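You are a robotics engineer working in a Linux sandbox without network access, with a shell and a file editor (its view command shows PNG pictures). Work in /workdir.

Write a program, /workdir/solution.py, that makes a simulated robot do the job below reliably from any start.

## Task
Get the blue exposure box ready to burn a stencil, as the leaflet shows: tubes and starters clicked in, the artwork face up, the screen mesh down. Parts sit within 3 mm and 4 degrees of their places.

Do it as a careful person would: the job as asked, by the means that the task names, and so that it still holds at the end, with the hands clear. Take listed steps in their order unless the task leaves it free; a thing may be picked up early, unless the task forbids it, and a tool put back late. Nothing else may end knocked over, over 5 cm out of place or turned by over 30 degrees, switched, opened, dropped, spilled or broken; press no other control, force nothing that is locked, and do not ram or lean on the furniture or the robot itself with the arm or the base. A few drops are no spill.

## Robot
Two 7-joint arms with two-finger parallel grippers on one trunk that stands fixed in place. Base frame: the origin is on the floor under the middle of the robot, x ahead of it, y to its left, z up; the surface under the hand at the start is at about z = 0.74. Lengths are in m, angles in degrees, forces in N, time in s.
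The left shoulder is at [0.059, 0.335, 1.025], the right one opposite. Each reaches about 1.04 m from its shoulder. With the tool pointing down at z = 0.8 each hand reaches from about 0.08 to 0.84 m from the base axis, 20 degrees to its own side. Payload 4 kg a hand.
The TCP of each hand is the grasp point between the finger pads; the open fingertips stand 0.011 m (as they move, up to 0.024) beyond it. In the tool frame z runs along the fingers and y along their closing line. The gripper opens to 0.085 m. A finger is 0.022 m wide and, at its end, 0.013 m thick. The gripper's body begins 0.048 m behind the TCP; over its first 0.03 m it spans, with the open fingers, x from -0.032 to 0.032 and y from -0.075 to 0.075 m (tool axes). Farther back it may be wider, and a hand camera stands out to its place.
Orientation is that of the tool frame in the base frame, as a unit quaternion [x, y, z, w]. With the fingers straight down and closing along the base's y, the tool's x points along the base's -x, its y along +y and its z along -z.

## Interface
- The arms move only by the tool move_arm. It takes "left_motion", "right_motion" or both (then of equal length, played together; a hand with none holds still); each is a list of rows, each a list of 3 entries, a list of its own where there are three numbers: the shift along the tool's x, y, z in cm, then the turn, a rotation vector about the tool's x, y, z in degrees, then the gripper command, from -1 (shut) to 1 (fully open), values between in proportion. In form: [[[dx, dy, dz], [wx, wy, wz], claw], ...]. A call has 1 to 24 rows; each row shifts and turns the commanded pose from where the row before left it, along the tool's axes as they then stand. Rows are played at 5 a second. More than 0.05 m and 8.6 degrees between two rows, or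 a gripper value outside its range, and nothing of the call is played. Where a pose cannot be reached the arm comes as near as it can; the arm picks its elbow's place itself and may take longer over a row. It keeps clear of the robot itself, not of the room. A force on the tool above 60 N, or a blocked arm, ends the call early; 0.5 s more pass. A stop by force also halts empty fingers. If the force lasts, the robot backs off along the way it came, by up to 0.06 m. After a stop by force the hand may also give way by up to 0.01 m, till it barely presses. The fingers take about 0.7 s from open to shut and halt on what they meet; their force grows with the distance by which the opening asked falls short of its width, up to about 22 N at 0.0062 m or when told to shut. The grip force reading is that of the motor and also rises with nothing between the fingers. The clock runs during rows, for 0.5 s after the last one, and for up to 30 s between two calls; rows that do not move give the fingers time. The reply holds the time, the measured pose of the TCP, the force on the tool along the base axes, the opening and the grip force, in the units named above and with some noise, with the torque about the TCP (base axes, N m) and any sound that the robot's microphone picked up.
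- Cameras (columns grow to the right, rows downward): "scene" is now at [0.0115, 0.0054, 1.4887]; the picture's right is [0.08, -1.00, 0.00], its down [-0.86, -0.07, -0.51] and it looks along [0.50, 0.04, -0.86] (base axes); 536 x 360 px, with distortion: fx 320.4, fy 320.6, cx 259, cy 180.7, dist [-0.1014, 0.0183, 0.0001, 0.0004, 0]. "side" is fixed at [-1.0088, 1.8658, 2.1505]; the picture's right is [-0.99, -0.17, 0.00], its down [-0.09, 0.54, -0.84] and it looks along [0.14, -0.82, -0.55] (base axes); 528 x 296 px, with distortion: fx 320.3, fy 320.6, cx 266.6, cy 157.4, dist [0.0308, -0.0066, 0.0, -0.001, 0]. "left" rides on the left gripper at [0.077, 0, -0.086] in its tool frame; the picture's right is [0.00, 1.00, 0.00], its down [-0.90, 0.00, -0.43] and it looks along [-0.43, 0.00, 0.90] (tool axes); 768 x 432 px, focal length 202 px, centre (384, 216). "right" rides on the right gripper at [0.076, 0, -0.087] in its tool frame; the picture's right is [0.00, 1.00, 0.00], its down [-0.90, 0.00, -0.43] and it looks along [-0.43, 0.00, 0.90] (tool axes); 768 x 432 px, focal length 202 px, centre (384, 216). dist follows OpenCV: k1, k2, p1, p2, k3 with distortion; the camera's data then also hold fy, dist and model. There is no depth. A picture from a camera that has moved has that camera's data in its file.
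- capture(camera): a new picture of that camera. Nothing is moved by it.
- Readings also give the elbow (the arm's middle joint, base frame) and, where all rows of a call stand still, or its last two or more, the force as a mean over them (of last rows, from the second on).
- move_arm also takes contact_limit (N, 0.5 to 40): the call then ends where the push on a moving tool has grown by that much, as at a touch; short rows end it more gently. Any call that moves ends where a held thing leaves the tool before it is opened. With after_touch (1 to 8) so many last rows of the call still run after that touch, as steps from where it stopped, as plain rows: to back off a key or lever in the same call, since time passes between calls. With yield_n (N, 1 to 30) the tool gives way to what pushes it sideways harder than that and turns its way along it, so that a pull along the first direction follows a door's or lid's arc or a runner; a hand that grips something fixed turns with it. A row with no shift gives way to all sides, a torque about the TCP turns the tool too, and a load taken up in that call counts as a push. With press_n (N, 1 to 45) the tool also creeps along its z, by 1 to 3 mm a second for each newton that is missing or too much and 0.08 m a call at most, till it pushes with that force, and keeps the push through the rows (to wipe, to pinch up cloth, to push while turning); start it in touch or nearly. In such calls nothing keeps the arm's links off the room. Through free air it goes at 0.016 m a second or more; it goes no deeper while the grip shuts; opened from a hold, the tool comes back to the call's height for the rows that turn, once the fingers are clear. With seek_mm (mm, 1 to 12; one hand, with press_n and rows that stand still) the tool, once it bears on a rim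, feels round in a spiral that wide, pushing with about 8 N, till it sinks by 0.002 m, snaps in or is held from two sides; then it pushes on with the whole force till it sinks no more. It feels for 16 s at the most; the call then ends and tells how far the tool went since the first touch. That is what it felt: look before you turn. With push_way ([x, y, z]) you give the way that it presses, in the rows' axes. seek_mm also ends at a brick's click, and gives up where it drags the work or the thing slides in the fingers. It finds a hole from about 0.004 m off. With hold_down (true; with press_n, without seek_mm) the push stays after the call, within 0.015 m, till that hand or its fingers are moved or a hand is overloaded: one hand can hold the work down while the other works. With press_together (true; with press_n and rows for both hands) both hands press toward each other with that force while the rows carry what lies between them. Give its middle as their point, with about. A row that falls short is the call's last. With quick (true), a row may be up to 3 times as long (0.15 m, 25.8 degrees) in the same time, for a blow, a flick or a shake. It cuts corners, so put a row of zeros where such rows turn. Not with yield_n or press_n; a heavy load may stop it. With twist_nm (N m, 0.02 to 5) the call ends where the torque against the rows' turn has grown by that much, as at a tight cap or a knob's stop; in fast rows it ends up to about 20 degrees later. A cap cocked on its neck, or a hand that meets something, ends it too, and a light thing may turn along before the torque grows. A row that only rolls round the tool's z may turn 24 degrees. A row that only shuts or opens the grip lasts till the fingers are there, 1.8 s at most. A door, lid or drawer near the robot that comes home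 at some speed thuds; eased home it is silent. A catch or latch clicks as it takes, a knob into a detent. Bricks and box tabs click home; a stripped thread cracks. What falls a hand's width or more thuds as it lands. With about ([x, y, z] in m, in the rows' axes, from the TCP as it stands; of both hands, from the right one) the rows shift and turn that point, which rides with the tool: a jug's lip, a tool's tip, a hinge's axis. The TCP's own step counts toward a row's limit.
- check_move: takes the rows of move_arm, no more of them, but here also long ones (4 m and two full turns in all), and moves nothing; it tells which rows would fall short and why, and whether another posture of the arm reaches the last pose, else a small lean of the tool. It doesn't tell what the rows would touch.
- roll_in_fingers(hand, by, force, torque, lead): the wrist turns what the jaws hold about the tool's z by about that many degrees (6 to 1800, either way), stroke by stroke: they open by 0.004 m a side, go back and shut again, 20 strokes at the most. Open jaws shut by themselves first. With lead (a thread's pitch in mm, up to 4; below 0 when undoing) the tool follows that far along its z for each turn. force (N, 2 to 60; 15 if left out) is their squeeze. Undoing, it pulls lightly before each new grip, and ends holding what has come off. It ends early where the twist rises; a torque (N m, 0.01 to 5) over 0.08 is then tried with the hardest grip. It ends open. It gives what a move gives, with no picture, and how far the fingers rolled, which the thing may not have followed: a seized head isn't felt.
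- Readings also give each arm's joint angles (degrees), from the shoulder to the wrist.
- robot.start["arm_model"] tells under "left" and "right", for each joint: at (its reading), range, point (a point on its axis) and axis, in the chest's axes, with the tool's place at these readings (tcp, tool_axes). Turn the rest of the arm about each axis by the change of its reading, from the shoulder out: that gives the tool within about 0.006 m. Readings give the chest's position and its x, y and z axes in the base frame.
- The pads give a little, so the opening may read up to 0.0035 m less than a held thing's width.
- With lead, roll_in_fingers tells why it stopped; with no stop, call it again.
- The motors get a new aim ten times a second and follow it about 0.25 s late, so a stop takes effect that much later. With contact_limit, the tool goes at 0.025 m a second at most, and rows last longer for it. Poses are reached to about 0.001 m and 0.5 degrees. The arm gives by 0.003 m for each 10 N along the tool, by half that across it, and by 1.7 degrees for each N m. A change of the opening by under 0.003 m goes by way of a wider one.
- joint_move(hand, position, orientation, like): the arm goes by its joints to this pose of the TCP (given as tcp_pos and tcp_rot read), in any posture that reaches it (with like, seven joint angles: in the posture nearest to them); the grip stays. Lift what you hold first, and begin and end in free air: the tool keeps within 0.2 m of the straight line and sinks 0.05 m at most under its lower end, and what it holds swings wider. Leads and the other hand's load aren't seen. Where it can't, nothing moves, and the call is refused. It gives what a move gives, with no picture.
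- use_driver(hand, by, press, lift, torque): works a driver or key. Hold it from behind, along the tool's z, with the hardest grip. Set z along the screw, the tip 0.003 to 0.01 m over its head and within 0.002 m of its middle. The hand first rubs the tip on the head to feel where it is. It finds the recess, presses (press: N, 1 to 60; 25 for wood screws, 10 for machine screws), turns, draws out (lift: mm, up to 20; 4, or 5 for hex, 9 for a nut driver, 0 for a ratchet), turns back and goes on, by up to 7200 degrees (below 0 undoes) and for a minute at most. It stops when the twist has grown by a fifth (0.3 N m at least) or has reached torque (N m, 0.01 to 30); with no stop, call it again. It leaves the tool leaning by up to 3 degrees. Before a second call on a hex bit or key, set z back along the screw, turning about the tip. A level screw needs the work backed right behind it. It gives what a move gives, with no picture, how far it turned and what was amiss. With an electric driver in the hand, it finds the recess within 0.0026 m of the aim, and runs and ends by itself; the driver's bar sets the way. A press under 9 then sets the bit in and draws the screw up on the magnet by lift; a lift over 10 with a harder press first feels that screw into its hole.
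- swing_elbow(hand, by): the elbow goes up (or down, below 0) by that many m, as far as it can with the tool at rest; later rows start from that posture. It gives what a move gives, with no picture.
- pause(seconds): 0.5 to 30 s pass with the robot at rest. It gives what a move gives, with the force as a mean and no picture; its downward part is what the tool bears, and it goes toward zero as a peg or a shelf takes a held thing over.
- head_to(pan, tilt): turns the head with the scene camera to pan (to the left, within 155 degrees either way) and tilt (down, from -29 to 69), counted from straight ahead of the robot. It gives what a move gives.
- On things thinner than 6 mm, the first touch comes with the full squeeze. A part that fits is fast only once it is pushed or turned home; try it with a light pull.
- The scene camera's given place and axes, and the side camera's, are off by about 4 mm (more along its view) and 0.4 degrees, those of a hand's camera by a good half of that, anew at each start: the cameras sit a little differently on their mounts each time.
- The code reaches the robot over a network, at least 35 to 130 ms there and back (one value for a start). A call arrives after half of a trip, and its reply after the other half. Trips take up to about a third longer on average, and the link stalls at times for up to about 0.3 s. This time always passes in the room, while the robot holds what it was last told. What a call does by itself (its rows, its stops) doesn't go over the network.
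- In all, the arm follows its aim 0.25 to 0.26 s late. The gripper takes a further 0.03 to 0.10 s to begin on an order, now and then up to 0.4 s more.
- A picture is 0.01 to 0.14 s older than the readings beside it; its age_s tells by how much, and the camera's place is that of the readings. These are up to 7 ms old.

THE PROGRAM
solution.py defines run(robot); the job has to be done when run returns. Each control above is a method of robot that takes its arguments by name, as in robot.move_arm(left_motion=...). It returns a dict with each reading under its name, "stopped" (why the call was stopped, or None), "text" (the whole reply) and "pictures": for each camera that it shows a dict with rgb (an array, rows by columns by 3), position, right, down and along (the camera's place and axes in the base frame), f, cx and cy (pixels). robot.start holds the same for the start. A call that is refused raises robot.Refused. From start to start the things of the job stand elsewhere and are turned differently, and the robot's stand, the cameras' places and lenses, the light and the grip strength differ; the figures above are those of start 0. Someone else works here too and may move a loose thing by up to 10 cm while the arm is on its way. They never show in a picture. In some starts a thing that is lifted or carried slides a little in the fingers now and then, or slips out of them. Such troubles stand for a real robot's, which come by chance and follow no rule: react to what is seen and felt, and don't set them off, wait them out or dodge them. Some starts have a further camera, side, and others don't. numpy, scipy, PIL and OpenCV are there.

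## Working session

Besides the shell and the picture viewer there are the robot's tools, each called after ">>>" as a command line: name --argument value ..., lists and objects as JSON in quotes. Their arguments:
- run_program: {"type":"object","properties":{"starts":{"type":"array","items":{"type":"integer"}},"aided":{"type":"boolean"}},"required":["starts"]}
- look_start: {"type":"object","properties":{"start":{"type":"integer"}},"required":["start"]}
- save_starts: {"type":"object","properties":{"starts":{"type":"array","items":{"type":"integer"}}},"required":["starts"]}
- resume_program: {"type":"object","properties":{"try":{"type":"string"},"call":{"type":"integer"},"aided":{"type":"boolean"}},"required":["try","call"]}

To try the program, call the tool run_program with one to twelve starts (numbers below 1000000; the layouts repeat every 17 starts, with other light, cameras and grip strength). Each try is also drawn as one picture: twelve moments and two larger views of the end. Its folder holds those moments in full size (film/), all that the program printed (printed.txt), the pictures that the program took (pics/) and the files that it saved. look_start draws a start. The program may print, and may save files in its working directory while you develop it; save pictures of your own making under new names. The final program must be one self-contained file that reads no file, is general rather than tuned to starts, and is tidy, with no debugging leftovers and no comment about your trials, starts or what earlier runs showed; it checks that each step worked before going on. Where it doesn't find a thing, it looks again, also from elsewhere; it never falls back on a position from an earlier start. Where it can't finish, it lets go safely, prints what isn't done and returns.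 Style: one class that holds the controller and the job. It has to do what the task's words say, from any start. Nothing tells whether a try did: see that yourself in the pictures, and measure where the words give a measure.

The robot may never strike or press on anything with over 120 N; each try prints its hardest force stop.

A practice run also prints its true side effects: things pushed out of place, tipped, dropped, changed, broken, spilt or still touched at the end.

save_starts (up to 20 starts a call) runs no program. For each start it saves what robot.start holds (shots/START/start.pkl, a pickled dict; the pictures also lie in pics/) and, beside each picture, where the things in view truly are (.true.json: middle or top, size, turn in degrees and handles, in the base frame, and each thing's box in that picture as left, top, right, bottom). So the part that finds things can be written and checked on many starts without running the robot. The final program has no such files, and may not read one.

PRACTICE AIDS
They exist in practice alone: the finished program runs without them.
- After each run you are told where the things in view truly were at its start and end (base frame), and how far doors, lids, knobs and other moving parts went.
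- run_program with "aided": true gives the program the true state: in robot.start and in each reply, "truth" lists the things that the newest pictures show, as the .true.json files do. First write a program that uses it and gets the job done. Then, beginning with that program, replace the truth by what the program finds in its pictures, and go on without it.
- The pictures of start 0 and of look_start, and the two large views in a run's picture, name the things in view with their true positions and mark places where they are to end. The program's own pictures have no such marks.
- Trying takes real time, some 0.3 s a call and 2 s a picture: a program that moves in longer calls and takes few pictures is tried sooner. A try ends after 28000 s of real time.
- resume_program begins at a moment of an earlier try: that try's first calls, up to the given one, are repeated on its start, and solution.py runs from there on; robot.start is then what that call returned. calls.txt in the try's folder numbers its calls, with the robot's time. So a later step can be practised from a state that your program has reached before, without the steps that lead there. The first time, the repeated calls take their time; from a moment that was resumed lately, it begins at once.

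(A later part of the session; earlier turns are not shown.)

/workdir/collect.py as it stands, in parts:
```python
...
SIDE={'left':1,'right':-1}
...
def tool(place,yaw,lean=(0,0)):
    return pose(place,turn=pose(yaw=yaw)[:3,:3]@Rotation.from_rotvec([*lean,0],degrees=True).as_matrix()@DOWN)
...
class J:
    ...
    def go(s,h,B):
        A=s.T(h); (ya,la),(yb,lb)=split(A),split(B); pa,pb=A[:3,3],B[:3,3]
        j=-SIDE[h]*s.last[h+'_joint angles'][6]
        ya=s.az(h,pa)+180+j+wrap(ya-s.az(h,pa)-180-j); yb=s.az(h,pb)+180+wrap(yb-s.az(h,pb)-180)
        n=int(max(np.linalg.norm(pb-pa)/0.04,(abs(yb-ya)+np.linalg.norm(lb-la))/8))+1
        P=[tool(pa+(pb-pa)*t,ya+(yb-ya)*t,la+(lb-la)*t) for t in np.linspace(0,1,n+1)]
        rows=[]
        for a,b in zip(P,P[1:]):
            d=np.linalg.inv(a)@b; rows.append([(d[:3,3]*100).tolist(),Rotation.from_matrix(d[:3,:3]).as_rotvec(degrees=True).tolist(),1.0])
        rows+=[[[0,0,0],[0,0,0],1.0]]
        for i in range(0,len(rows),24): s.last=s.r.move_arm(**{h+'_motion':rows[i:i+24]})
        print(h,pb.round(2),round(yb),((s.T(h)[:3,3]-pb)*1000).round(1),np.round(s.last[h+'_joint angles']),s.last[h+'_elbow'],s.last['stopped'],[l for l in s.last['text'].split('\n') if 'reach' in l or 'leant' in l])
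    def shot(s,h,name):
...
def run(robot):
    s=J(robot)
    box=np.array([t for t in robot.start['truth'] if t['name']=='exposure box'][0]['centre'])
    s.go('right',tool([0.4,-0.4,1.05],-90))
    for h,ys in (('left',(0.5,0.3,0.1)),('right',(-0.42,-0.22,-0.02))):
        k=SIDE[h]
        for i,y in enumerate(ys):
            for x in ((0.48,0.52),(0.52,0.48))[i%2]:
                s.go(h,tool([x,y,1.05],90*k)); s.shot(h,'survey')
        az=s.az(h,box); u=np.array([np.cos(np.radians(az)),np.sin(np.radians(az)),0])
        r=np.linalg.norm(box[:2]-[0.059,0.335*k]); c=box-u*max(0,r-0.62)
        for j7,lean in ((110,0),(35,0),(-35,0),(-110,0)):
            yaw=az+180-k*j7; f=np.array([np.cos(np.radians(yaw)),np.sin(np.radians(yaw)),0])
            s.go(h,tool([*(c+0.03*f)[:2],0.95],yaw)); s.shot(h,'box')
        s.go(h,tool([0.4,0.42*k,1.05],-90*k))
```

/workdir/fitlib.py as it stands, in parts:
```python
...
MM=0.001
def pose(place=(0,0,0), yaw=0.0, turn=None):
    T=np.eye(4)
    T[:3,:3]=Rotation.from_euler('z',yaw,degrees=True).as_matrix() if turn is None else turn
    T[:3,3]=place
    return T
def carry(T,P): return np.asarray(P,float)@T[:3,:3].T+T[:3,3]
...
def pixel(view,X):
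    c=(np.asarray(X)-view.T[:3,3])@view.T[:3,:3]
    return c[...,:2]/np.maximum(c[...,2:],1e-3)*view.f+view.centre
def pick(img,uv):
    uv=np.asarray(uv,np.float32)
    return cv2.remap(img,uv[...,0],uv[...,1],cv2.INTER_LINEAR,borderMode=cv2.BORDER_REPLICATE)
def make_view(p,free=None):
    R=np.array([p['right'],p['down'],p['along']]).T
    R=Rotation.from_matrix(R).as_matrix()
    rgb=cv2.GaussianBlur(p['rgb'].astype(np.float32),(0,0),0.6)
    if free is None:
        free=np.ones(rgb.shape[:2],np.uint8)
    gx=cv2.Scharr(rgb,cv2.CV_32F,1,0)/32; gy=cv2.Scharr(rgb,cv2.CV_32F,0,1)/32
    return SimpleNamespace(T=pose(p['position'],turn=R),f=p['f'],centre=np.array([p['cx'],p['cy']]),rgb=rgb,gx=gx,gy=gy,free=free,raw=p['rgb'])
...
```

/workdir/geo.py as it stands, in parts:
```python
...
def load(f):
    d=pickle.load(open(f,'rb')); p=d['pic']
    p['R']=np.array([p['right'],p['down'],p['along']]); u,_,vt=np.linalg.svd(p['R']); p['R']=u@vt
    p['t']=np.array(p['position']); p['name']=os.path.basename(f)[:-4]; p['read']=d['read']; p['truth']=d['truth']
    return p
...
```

```bash
cd /workdir
python - <<'E'
s=open('collect.py').read()
s=s.replace("if 'reach' in l or 'leant' in l])","if 'reach' in l or 'leant' in l],file=open('log.txt','a'))")
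s=s.replace("    s.go('right',tool([0.4,-0.4,1.05],-90))\n","    for h in SIDE:\n        s.last=robot.swing_elbow(hand=h,by=0.1); print(s.last['text'],file=open('log.txt','a'))\n    s.go('right',tool([0.4,-0.4,1.05],-90))\n")
open('solution.py','w').write(s)
E
```

```text
(no output)
```

>>> run_program --starts '[26,27,28,29,30,31,32,33]' --aided true

```text
start 26: the program ran to its end; ended at 56 s after 45 calls; force stops 0; side effects: none; picture: runs/010_start26/film.png
truly, at the start (base frame, m): exposure box middle [0.506, 0.077, 0.771], turned 82.0 degrees; window deck middle [0.68, 0.44, 0.769], turned 3.0 degrees; artwork plate middle [0.462, 0.36, 0.761], turned -90.0 degrees; coated screen middle [0.708, -0.272, 0.768], turned -152.0 degrees; pressure pad middle [0.527, -0.22, 0.775], turned -90.0 degrees; ring weight middle [0.465, 0.542, 0.75], turned 148.0 degrees; ring weight middle [0.714, 0.155, 0.75], turned -14.0 degrees; lamp tube middle [0.524, -0.093, 0.748], turned -168.0 degrees; lamp tube middle [0.521, -0.426, 0.753], turned 99.0 degrees; lamp starter middle [0.447, -0.469, 0.758], turned -43.0 degrees; lamp starter middle [0.379, -0.12, 0.758], turned -98.0 degrees; deck board middle [0.562, 0.36, 0.749], turned -90.0 degrees; lamp board middle [0.562, -0.26, 0.75], turned -90.0 degrees; leaflet middle [0.871, 0.08, 0.873], turned -90.0 degrees
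truly, at the end (base frame, m): exposure box middle [0.506, 0.077, 0.771], turned 82.0 degrees; window deck middle [0.68, 0.44, 0.769], turned 3.0 degrees; artwork plate middle [0.462, 0.36, 0.761], turned -90.0 degrees; coated screen middle [0.708, -0.272, 0.768], turned -152.0 degrees; pressure pad middle [0.527, -0.22, 0.775], turned -90.0 degrees; ring weight middle [0.465, 0.542, 0.75], turned 148.0 degrees; ring weight middle [0.714, 0.155, 0.75], turned -14.0 degrees; lamp tube middle [0.524, -0.093, 0.748], turned -168.0 degrees; lamp tube middle [0.521, -0.426, 0.753], turned 99.0 degrees; lamp starter middle [0.447, -0.469, 0.758], turned -43.0 degrees; lamp starter middle [0.379, -0.12, 0.758], turned -98.0 degrees; deck board middle [0.562, 0.36, 0.749], turned -90.0 degrees; lamp board middle [0.562, -0.26, 0.75], turned -90.0 degrees; green t-shirt middle [0.598, 0.687, 0.766]

start 27: the program ran to its end; ended at 56 s after 45 calls; force stops 0; side effects: none; picture: runs/010_start27/film.png
truly, at the start (base frame, m): exposure box middle [0.507, 0.025, 0.771], turned 146.0 degrees; window deck middle [0.57, 0.386, 0.771], turned -12.0 degrees; artwork plate middle [0.357, 0.357, 0.761], turned -92.0 degrees; coated screen middle [0.634, -0.312, 0.767], turned -151.0 degrees; pressure pad middle [0.427, -0.22, 0.775], turned -90.0 degrees; ring weight middle [0.456, 0.54, 0.75], turned 38.0 degrees; ring weight middle [0.319, 0.112, 0.75], turned -102.0 degrees; lamp tube middle [0.309, -0.22, 0.76], turned -90.0 degrees; lamp tube middle [0.599, -0.183, 0.756], turned 174.0 degrees; lamp starter middle [0.45, -0.339, 0.766], turned -66.0 degrees; lamp starter middle [0.39, -0.487, 0.758], turned 26.0 degrees; lamp board middle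 [0.462, -0.26, 0.75], turned -90.0 degrees; deck board middle [0.457, 0.354, 0.749], turned -92.0 degrees; leaflet middle [0.809, 0.025, 0.873], turned -90.0 degrees
truly, at the end (base frame, m): exposure box middle [0.507, 0.025, 0.771], turned 146.0 degrees; window deck middle [0.57, 0.386, 0.771], turned -12.0 degrees; artwork plate middle [0.357, 0.357, 0.761], turned -92.0 degrees; coated screen middle [0.634, -0.312, 0.767], turned -151.0 degrees; pressure pad middle [0.427, -0.22, 0.775], turned -90.0 degrees; ring weight middle [0.456, 0.54, 0.75], turned 38.0 degrees; ring weight middle [0.319, 0.112, 0.75], turned -102.0 degrees; lamp tube middle [0.309, -0.22, 0.76], turned -90.0 degrees; lamp tube middle [0.599, -0.183, 0.756], turned 174.0 degrees; lamp starter middle [0.45, -0.339, 0.766], turned -66.0 degrees; lamp starter middle [0.39, -0.487, 0.758], turned 26.0 degrees; deck board middle [0.457, 0.354, 0.749], turned -92.0 degrees; lamp board middle [0.462, -0.26, 0.75], turned -90.0 degrees; green t-shirt middle [0.498, 0.687, 0.766]

start 28: the program ran to its end; ended at 54 s after 45 calls; force stops 0; side effects: none; picture: runs/010_start28/film.png
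truly, at the start (base frame, m): exposure box middle [0.575, -0.072, 0.771], turned -95.0 degrees; window deck middle [0.607, 0.333, 0.773], turned -150.0 degrees; artwork plate middle [0.428, 0.28, 0.761], turned -89.0 degrees; coated screen middle [0.553, -0.504, 0.76], turned -152.0 degrees; pressure pad middle [0.48, -0.323, 0.775], turned -89.0 degrees; ring weight middle [0.401, 0.018, 0.75], turned 45.0 degrees; ring weight middle [0.366, 0.384, 0.758], turned -107.0 degrees; lamp tube middle [0.394, -0.134, 0.748], turned -108.0 degrees; lamp tube middle [0.406, -0.299, 0.76], turned -86.0 degrees; lamp starter middle [0.316, -0.485, 0.758], turned 25.0 degrees; lamp starter middle [0.363, -0.389, 0.766], turned -26.0 degrees; lamp board middle [0.516, -0.362, 0.75], turned -89.0 degrees; deck board middle [0.528, 0.282, 0.749], turned -89.0 degrees
truly, at the end (base frame, m): exposure box middle [0.575, -0.072, 0.771], turned -95.0 degrees; window deck middle [0.607, 0.333, 0.773], turned -150.0 degrees; artwork plate middle [0.428, 0.28, 0.761], turned -89.0 degrees; coated screen middle [0.553, -0.504, 0.76], turned -152.0 degrees; pressure pad middle [0.48, -0.323, 0.775], turned -89.0 degrees; ring weight middle [0.401, 0.018, 0.75], turned 45.0 degrees; ring weight middle [0.366, 0.384, 0.758], turned -107.0 degrees; lamp tube middle [0.394, -0.134, 0.748], turned -108.0 degrees; lamp tube middle [0.406, -0.299, 0.76], turned -86.0 degrees; lamp starter middle [0.316, -0.485, 0.758], turned 25.0 degrees; lamp starter middle [0.363, -0.389, 0.766], turned -26.0 degrees; lamp board middle [0.516, -0.362, 0.75], turned -89.0 degrees; deck board middle [0.528, 0.282, 0.749], turned -89.0 degrees; green t-shirt middle [0.548, 0.588, 0.766]

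start 29: the program ran to its end; ended at 59 s after 46 calls; force stops 0; side effects: none; picture: runs/010_start29/film.png
truly, at the start (base frame, m): exposure box middle [0.404, -0.014, 0.771], turned -162.0 degrees; window deck middle [0.508, 0.332, 0.773], turned 2.0 degrees; artwork plate middle [0.292, 0.329, 0.761], turned -91.0 degrees; coated screen middle [0.557, -0.362, 0.767], turned -177.0 degrees; pressure pad middle [0.375, -0.271, 0.775], turned -90.0 degrees; ring weight middle [0.251, 0.156, 0.75], turned 20.0 degrees; ring weight middle [0.578, 0.138, 0.75], turned 84.0 degrees; lamp tube middle [0.256, -0.27, 0.76], turned -90.0 degrees; lamp tube middle [0.308, -0.493, 0.748], turned -175.0 degrees; lamp starter middle [0.412, -0.157, 0.758], turned 172.0 degrees; lamp starter middle [0.504, -0.523, 0.758], turned -51.0 degrees; leaflet middle [0.742, 0.003, 0.873], turned -98.0 degrees; blue ink pot middle [0.772, -0.62, 0.784], turned -111.0 degrees; lamp board middle [0.409, -0.311, 0.75], turned -90.0 degrees; red ink pot middle [0.822, -0.53, 0.784], turned -108.0 degrees; deck board middle [0.392, 0.328, 0.749], turned -91.0 degrees
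truly, at the end (base frame, m): exposure box middle [0.404, -0.014, 0.771], turned -162.0 degrees; window deck middle [0.508, 0.332, 0.773], turned 2.0 degrees; artwork plate middle [0.292, 0.329, 0.761], turned -91.0 degrees; coated screen middle [0.557, -0.362, 0.767], turned -177.0 degrees; pressure pad middle [0.375, -0.271, 0.775], turned -90.0 degrees; ring weight middle [0.251, 0.156, 0.75], turned 20.0 degrees; ring weight middle [0.578, 0.138, 0.75], turned 84.0 degrees; lamp tube middle [0.256, -0.27, 0.76], turned -90.0 degrees; lamp tube middle [0.308, -0.493, 0.748], turned -175.0 degrees; lamp starter middle [0.412, -0.157, 0.758], turned 172.0 degrees; lamp starter middle [0.504, -0.523, 0.758], turned -51.0 degrees; deck board middle [0.392, 0.328, 0.749], turned -91.0 degrees; lamp board middle [0.409, -0.311, 0.75], turned -90.0 degrees; green t-shirt middle [0.448, 0.637, 0.766]

start 30: the program ran to its end; ended at 60 s after 46 calls; force stops 0; side effects: none; picture: runs/010_start30/film.png
truly, at the start (base frame, m): exposure box middle [0.571, 0.153, 0.771], turned -4.0 degrees; window deck middle [0.71, 0.451, 0.769], turned 79.0 degrees; artwork plate middle [0.451, 0.405, 0.761], turned -91.0 degrees; coated screen middle [0.707, -0.232, 0.768], turned -15.0 degrees; pressure pad middle [0.544, -0.159, 0.775], turned -92.0 degrees; ring weight middle [0.451, 0.597, 0.75], turned -88.0 degrees; ring weight middle [0.546, 0.588, 0.75], turned -28.0 degrees; lamp tube middle [0.415, -0.021, 0.753], turned -89.0 degrees; lamp tube middle [0.447, -0.269, 0.756], turned 175.0 degrees; lamp starter middle [0.445, -0.378, 0.758], turned 68.0 degrees; lamp starter middle [0.369, -0.152, 0.758], turned 141.0 degrees; deck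 board middle [0.551, 0.403, 0.749], turned -91.0 degrees; lamp board middle [0.577, -0.201, 0.75], turned -92.0 degrees
truly, at the end (base frame, m): exposure box middle [0.571, 0.153, 0.771], turned -4.0 degrees; window deck middle [0.71, 0.451, 0.769], turned 79.0 degrees; artwork plate middle [0.451, 0.405, 0.761], turned -91.0 degrees; coated screen middle [0.707, -0.232, 0.768], turned -15.0 degrees; pressure pad middle [0.544, -0.159, 0.775], turned -92.0 degrees; ring weight middle [0.451, 0.597, 0.75], turned -88.0 degrees; ring weight middle [0.546, 0.588, 0.75], turned -28.0 degrees; lamp tube middle [0.415, -0.021, 0.753], turned -89.0 degrees; lamp tube middle [0.447, -0.269, 0.756], turned 175.0 degrees; lamp starter middle [0.445, -0.378, 0.758], turned 68.0 degrees; lamp starter middle [0.369, -0.152, 0.758], turned 141.0 degrees; deck board middle [0.551, 0.403, 0.749], turned -91.0 degrees; lamp board middle [0.577, -0.201, 0.75], turned -92.0 degrees

start 31: the program ran to its end; ended at 54 s after 45 calls; force stops 0; side effects: none; picture: runs/010_start31/film.png
truly, at the start (base frame, m): exposure box middle [0.642, 0.022, 0.771], turned 171.0 degrees; window deck middle [0.626, 0.245, 0.773], turned 10.0 degrees; artwork plate middle [0.464, 0.288, 0.761], turned -81.0 degrees; coated screen middle [0.605, -0.444, 0.76], turned -79.0 degrees; pressure pad middle [0.576, -0.169, 0.775], turned -74.0 degrees; ring weight middle [0.502, 0.417, 0.758], turned 82.0 degrees; ring weight middle [0.382, 0.329, 0.757], turned -51.0 degrees; lamp tube middle [0.398, -0.034, 0.748], turned -114.0 degrees; lamp tube middle [0.528, -0.283, 0.756], turned -2.0 degrees; lamp starter middle [0.4, -0.422, 0.766], turned 156.0 degrees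; lamp starter middle [0.471, -0.115, 0.758], turned 130.0 degrees; lamp board middle [0.561, -0.306, 0.75], turned -88.0 degrees; deck board middle [0.563, 0.303, 0.749], turned -81.0 degrees; leaflet middle [0.885, -0.011, 0.873], turned -90.0 degrees
truly, at the end (base frame, m): exposure box middle [0.642, 0.022, 0.771], turned 171.0 degrees; window deck middle [0.626, 0.245, 0.773], turned 10.0 degrees; artwork plate middle [0.464, 0.288, 0.761], turned -81.0 degrees; coated screen middle [0.605, -0.444, 0.76], turned -79.0 degrees; pressure pad middle [0.576, -0.169, 0.775], turned -74.0 degrees; ring weight middle [0.502, 0.417, 0.758], turned 82.0 degrees; ring weight middle [0.382, 0.329, 0.757], turned -51.0 degrees; lamp tube middle [0.398, -0.034, 0.748], turned -114.0 degrees; lamp tube middle [0.528, -0.283, 0.756], turned -2.0 degrees; lamp starter middle [0.4, -0.422, 0.766], turned 156.0 degrees; lamp starter middle [0.471, -0.115, 0.758], turned 130.0 degrees; lamp board middle [0.561, -0.306, 0.75], turned -88.0 degrees; deck board middle [0.563, 0.303, 0.749], turned -81.0 degrees; green t-shirt middle [0.598, 0.638, 0.766]

start 32: the program ran to its end; ended at 59 s after 45 calls; force stops 0; side effects: none; picture: runs/010_start32/film.png
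truly, at the start (base frame, m): exposure box middle [0.548, 0.15, 0.771], turned 12.0 degrees; window deck middle [0.757, 0.458, 0.773], turned 71.0 degrees; artwork plate middle [0.525, 0.403, 0.761], turned -90.0 degrees; coated screen middle [0.741, -0.253, 0.768], turned 179.0 degrees; pressure pad middle [0.625, -0.414, 0.772], turned 50.0 degrees; ring weight middle [0.48, 0.602, 0.75], turned 162.0 degrees; ring weight middle [0.589, 0.312, 0.758], turned -175.0 degrees; lamp tube middle [0.475, -0.183, 0.76], turned -95.0 degrees; lamp tube middle [0.596, -0.049, 0.748], turned -176.0 degrees; lamp starter middle [0.592, 0.014, 0.758], turned 56.0 degrees; lamp starter middle [0.416, -0.293, 0.758], turned -49.0 degrees; lamp board middle [0.624, -0.236, 0.75], turned -95.0 degrees; deck board middle [0.625, 0.403, 0.749], turned -90.0 degrees
truly, at the end (base frame, m): exposure box middle [0.548, 0.15, 0.771], turned 12.0 degrees; window deck middle [0.757, 0.458, 0.773], turned 71.0 degrees; artwork plate middle [0.525, 0.403, 0.761], turned -90.0 degrees; coated screen middle [0.741, -0.253, 0.768], turned 179.0 degrees; pressure pad middle [0.625, -0.414, 0.772], turned 50.0 degrees; ring weight middle [0.48, 0.602, 0.75], turned 162.0 degrees; ring weight middle [0.589, 0.312, 0.758], turned -175.0 degrees; lamp tube middle [0.475, -0.183, 0.76], turned -95.0 degrees; lamp tube middle [0.596, -0.049, 0.748], turned -176.0 degrees; lamp starter middle [0.592, 0.014, 0.758], turned 56.0 degrees; lamp starter middle [0.416, -0.293, 0.758], turned -49.0 degrees; deck board middle [0.625, 0.403, 0.749], turned -90.0 degrees; lamp board middle [0.624, -0.236, 0.75], turned -95.0 degrees

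start 33: the program ran to its end; ended at 54 s after 45 calls; force stops 0; side effects: none; picture: runs/010_start33/film.png
truly, at the start (base frame, m): exposure box middle [0.688, 0.025, 0.771], turned -107.0 degrees; window deck middle [0.679, 0.406, 0.773], turned 69.0 degrees; artwork plate middle [0.494, 0.373, 0.761], turned -92.0 degrees; coated screen middle [0.774, -0.361, 0.768], turned -37.0 degrees; pressure pad middle [0.54, -0.418, 0.774], turned 18.0 degrees; ring weight middle [0.431, 0.444, 0.758], turned -165.0 degrees; ring weight middle [0.569, 0.205, 0.75], turned -94.0 degrees; lamp tube middle [0.477, -0.226, 0.76], turned -97.0 degrees; lamp tube middle [0.559, -0.218, 0.756], turned -96.0 degrees; lamp starter middle [0.498, -0.322, 0.766], turned -100.0 degrees; lamp starter middle [0.469, -0.072, 0.758], turned 113.0 degrees; lamp board middle [0.625, -0.284, 0.75], turned -97.0 degrees; deck board middle [0.594, 0.369, 0.749], turned -92.0 degrees
truly, at the end (base frame, m): exposure box middle [0.688, 0.025, 0.771], turned -107.0 degrees; window deck middle [0.679, 0.406, 0.773], turned 69.0 degrees; artwork plate middle [0.494, 0.373, 0.761], turned -92.0 degrees; coated screen middle [0.774, -0.361, 0.768], turned -37.0 degrees; pressure pad middle [0.54, -0.418, 0.774], turned 18.0 degrees; ring weight middle [0.431, 0.444, 0.758], turned -165.0 degrees; ring weight middle [0.569, 0.205, 0.75], turned -94.0 degrees; lamp tube middle [0.477, -0.226, 0.76], turned -97.0 degrees; lamp tube middle [0.559, -0.218, 0.756], turned -96.0 degrees; lamp starter middle [0.498, -0.322, 0.766], turned -100.0 degrees; lamp starter middle [0.469, -0.072, 0.758], turned 113.0 degrees; deck board middle [0.594, 0.369, 0.749], turned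 -92.0 degrees; lamp board middle [0.625, -0.284, 0.75], turned -97.0 degrees
```

```bash
cd /workdir; grep -v "force\|torque\|chest\|head\|gap" runs/010_start26/log.txt | head -24 | cut -c1-200; ls runs/010_start26 | head -30
```

```text
clock: 1.6
left_tcp_pos: [0.5188, 0.1621, 1.0043]
left_tcp_rot: [0.0, 1.0, 0.0, 0.0]
left_joint angles: [7.4, 28.0, -20.3, 79.4, 9.7, 74.4, 151.9]
left_elbow: [0.2528, 0.311, 1.3975]
left hand out of reach, approached as far as the arm can: row 1
right_tcp_pos: [0.4335, -0.1531, 1.0959]
right_tcp_rot: [0.0, 1.0, 0.0, 0.0]
right_joint angles: [-3.3, 17.9, -40.1, 80.3, 11.4, 85.9, 143.8]
right_elbow: [0.1837, -0.3443, 1.4275]
clock: 3.2
left_tcp_pos: [0.5188, 0.1622, 1.004]
left_tcp_rot: [0.0, 1.0, 0.0, 0.0]
left_joint angles: [7.3, 28.0, -20.3, 79.4, 9.7, 74.3, 151.9]
left_elbow: [0.2577, 0.3115, 1.3992]
right_tcp_pos: [0.4334, -0.1531, 1.0962]
right_tcp_rot: [0.0, 1.0, 0.0, 0.0]
right_joint angles: [8.6, 15.2, -22.4, 80.8, 5.8, 85.1, 149.2]
right_elbow: [0.1686, -0.32, 1.4311]
right hand out of reach, approached as far as the arm can: row 1
right [ 0.4  -0.4   1.05] 270 [-2.  -0.1 -1. ] [-12.   6.   0. 100.  -0.  74. 102.] [0.1016, -0.3437, 1.4431] None []
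left [0.48 0.5  1.05] 90 [ 0.   1.2 -1.9] [-19.  20.   6.  82.  -2.  78. 114.] [0.1948, 0.3807, 1.419] None []
left [0.52 0.5  1.05] 90 [ 0.6 -0.4 -0.4] [-17.  25.   5.  73.  -2.  82. 112.] [0.2291, 0.3863, 1.4065] None []
left [0.52 0.3  1.05] 90 [-1.1 -0.5 -1.3] [ 3. 21. -1. 80.  0. 79. 86.] [0.2094, 0.3275, 1.4146] None []
00_survey_left.pkl
01_survey_left.pkl
02_survey_left.pkl
03_survey_left.pkl
04_survey_left.pkl
05_survey_left.pkl
06_box_left.pkl
07_box_left.pkl
08_box_left.pkl
09_box_left.pkl
10_survey_right.pkl
11_survey_right.pkl
12_survey_right.pkl
13_survey_right.pkl
14_survey_right.pkl
15_survey_right.pkl
16_box_right.pkl
17_box_right.pkl
18_box_right.pkl
19_box_right.pkl
calls.txt
film
film.png
log.txt
pics
printed.txt
solution.py
```

```bash
cd /workdir; python - <<'E'
import pickle,glob,cv2,numpy as np
ims=[]
for s,n in ((17,'02'),(19,'12'),(20,'04'),(22,'14'),(25,'00'),(28,'10'),(29,'14'),(31,'02'),(33,'12'),(30,'07')):
    f=glob.glob(f'runs/0*_start{s}/{n}_*.pkl')[0]; d=pickle.load(open(f,'rb')); im=d['pic']['rgb'][:330,:,::-1].copy(); cv2.putText(im,f[9:-4],(5,20),0,0.6,(0,255,255),2); ims.append(im)
cv2.imwrite('v/a.png',np.vstack([np.hstack(ims[i:i+2]) for i in range(0,10,2)]))
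E
```

```text
(no output)
```

View /workdir/v/a.png

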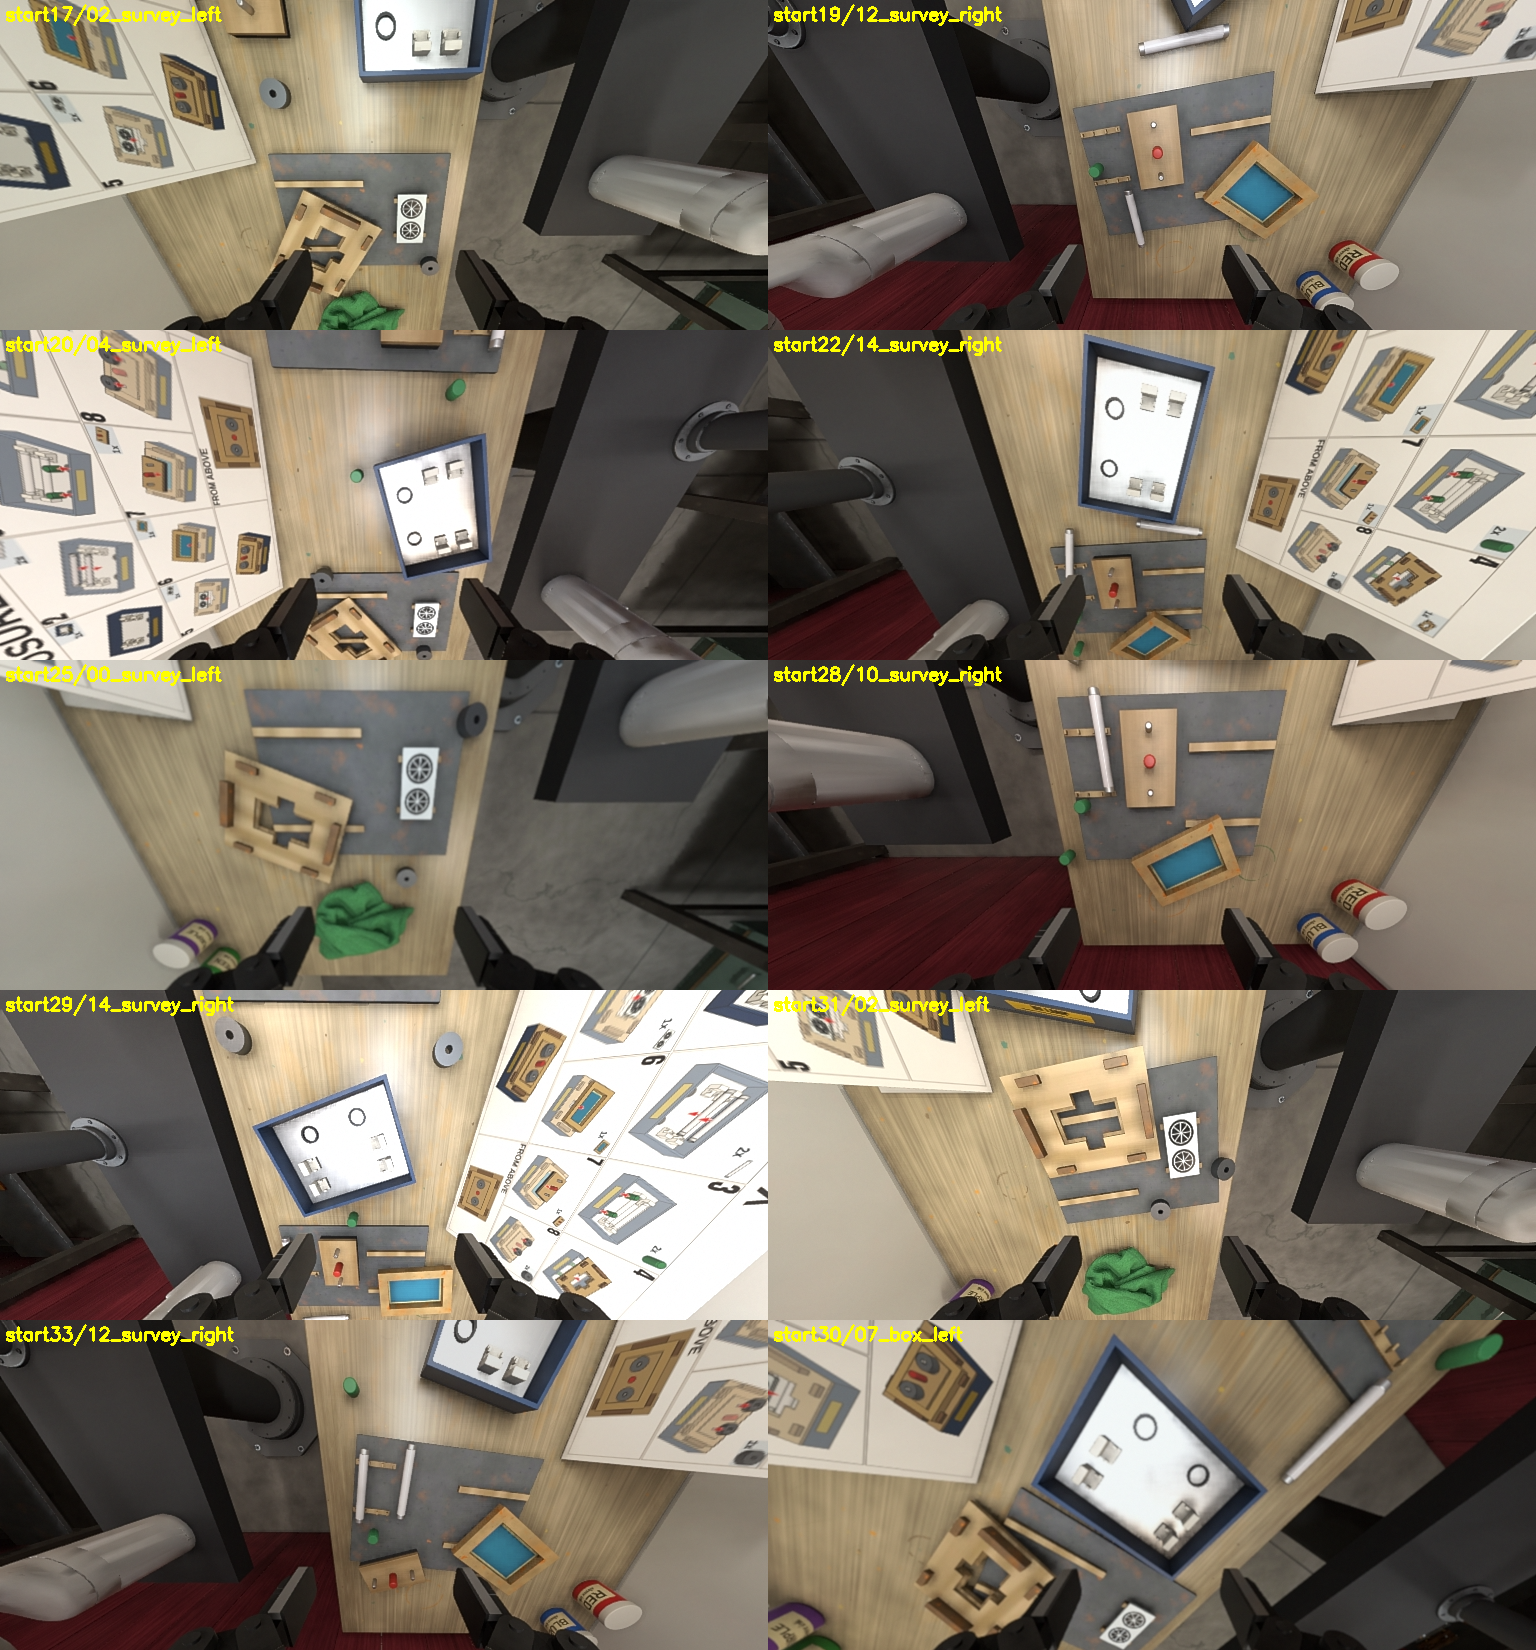

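```bash
cd /workdir; cat > col.py <<'E'
import pickle,glob,cv2,numpy as np
from fitlib import *
np.set_printoptions(precision=2,suppress=True,linewidth=200)
S={'exposure box':{'rim':[(107,0,31),(-107,0,31),(0,82,31),(0,-82,31)],'floor':[(0,-20,-16),(0,25,-16),(80,-50,-16)]},'coated screen':{'teal':[(0,0,-9)],'bar':[(0,54,10),(0,-54,10)]},
'pressure pad':{'knob':[(0,0,22)],'padtop':[(22,28,-5),(-22,-28,-5)]},'lamp starter':{'green':[(0,0,10)]},'ring weight':{'wt':[(13,0,10),(-13,0,10),(0,13,10),(0,-13,10)]},'lamp tube':{'tube':[(0,0,0),(20,0,0),(-20,0,0)]},
'artwork plate':{'art':[(0,20,3),(0,-20,3)]},'window deck':{'deck':[(30,55,-2),(-30,-55,-2),(75,0,-2)]},'deck board':{'board':[(110,0,0),(-110,-100,0)]}}
out={}
for d in sorted(glob.glob('runs/009_*')+glob.glob('runs/010_*')):
    for f in sorted(glob.glob(d+'/*.pkl')):
        D=pickle.load(open(f,'rb')); v=make_view(D['pic'])
        for t in D['truth']:
            for k,P in S.get(t['name'],{}).items():
                uv=pixel(v,carry(pose(t['centre'],t['yaw']),np.array(P)*MM))
                if (uv[:,0]>150).all() and (uv[:,0]<620).all() and (uv[:,1]>5).all() and (uv[:,1]<235).all():
                    c=np.median(pick(v.rgb,uv[None])[0],0); out.setdefault(k,[]).append(c)
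im=np.full((900,1400,3),255,np.uint8)
for k,c in out.items():
    c=np.array(c); L=np.log(c+8); a=L[:,0]-L[:,1]; b=L[:,2]-L[:,1]
    q=[2,10,50,90,98]
    print(k.ljust(7),len(c),'r-g',np.percentile(a,q),'b-g',np.percentile(b,q),'lum',np.percentile(c.mean(1),q).round())
E
python col.py
```

```text
deck    39 r-g [0.12 0.14 0.17 0.2  0.23] b-g [-0.37 -0.36 -0.31 -0.28 -0.25] lum [119. 135. 161. 174. 179.]
art     80 r-g [-0.04 -0.03  0.    0.02  0.05] b-g [-0.04 -0.04 -0.01  0.    0.01] lum [194. 211. 243. 255. 255.]
wt      158 r-g [-0.05 -0.03  0.03  0.07  0.08] b-g [-0.07 -0.06 -0.02  0.02  0.04] lum [ 69.  94. 125. 156. 178.]
board   24 r-g [-0.02  0.01  0.05  0.11  0.12] b-g [-0.19 -0.18 -0.05 -0.01  0.  ] lum [ 83.  97. 115. 138. 158.]
rim     127 r-g [-0.16 -0.14 -0.09 -0.02  0.  ] b-g [-0.03  0.07  0.15  0.21  0.25] lum [ 74.  89. 110. 129. 138.]
floor   208 r-g [-0.05 -0.03 -0.    0.01  0.05] b-g [-0.02 -0.01  0.    0.02  0.03] lum [196. 213. 252. 255. 255.]
knob    76 r-g [0.56 0.63 0.83 1.07 1.11] b-g [-0.19 -0.14 -0.1  -0.05 -0.02] lum [ 79.  95. 120. 152. 162.]
padtop  65 r-g [0.12 0.14 0.18 0.22 0.23] b-g [-0.36 -0.35 -0.3  -0.23 -0.21] lum [106. 115. 142. 170. 183.]
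tube    192 r-g [-0.08 -0.01  0.03  0.06  0.07] b-g [-0.04 -0.03 -0.01  0.01  0.16] lum [122. 160. 211. 247. 252.]
teal    65 r-g [-0.74 -0.71 -0.66 -0.6  -0.55] b-g [0.14 0.14 0.16 0.18 0.19] lum [100. 102. 122. 139. 144.]
green   166 r-g [-0.64 -0.62 -0.52 -0.36 -0.31] b-g [-0.44 -0.43 -0.38 -0.26 -0.23] lum [ 75.  83. 104. 127. 147.]
bar     49 r-g [0.13 0.15 0.18 0.21 0.22] b-g [-0.39 -0.38 -0.35 -0.31 -0.27] lum [120. 126. 144. 169. 173.]
```

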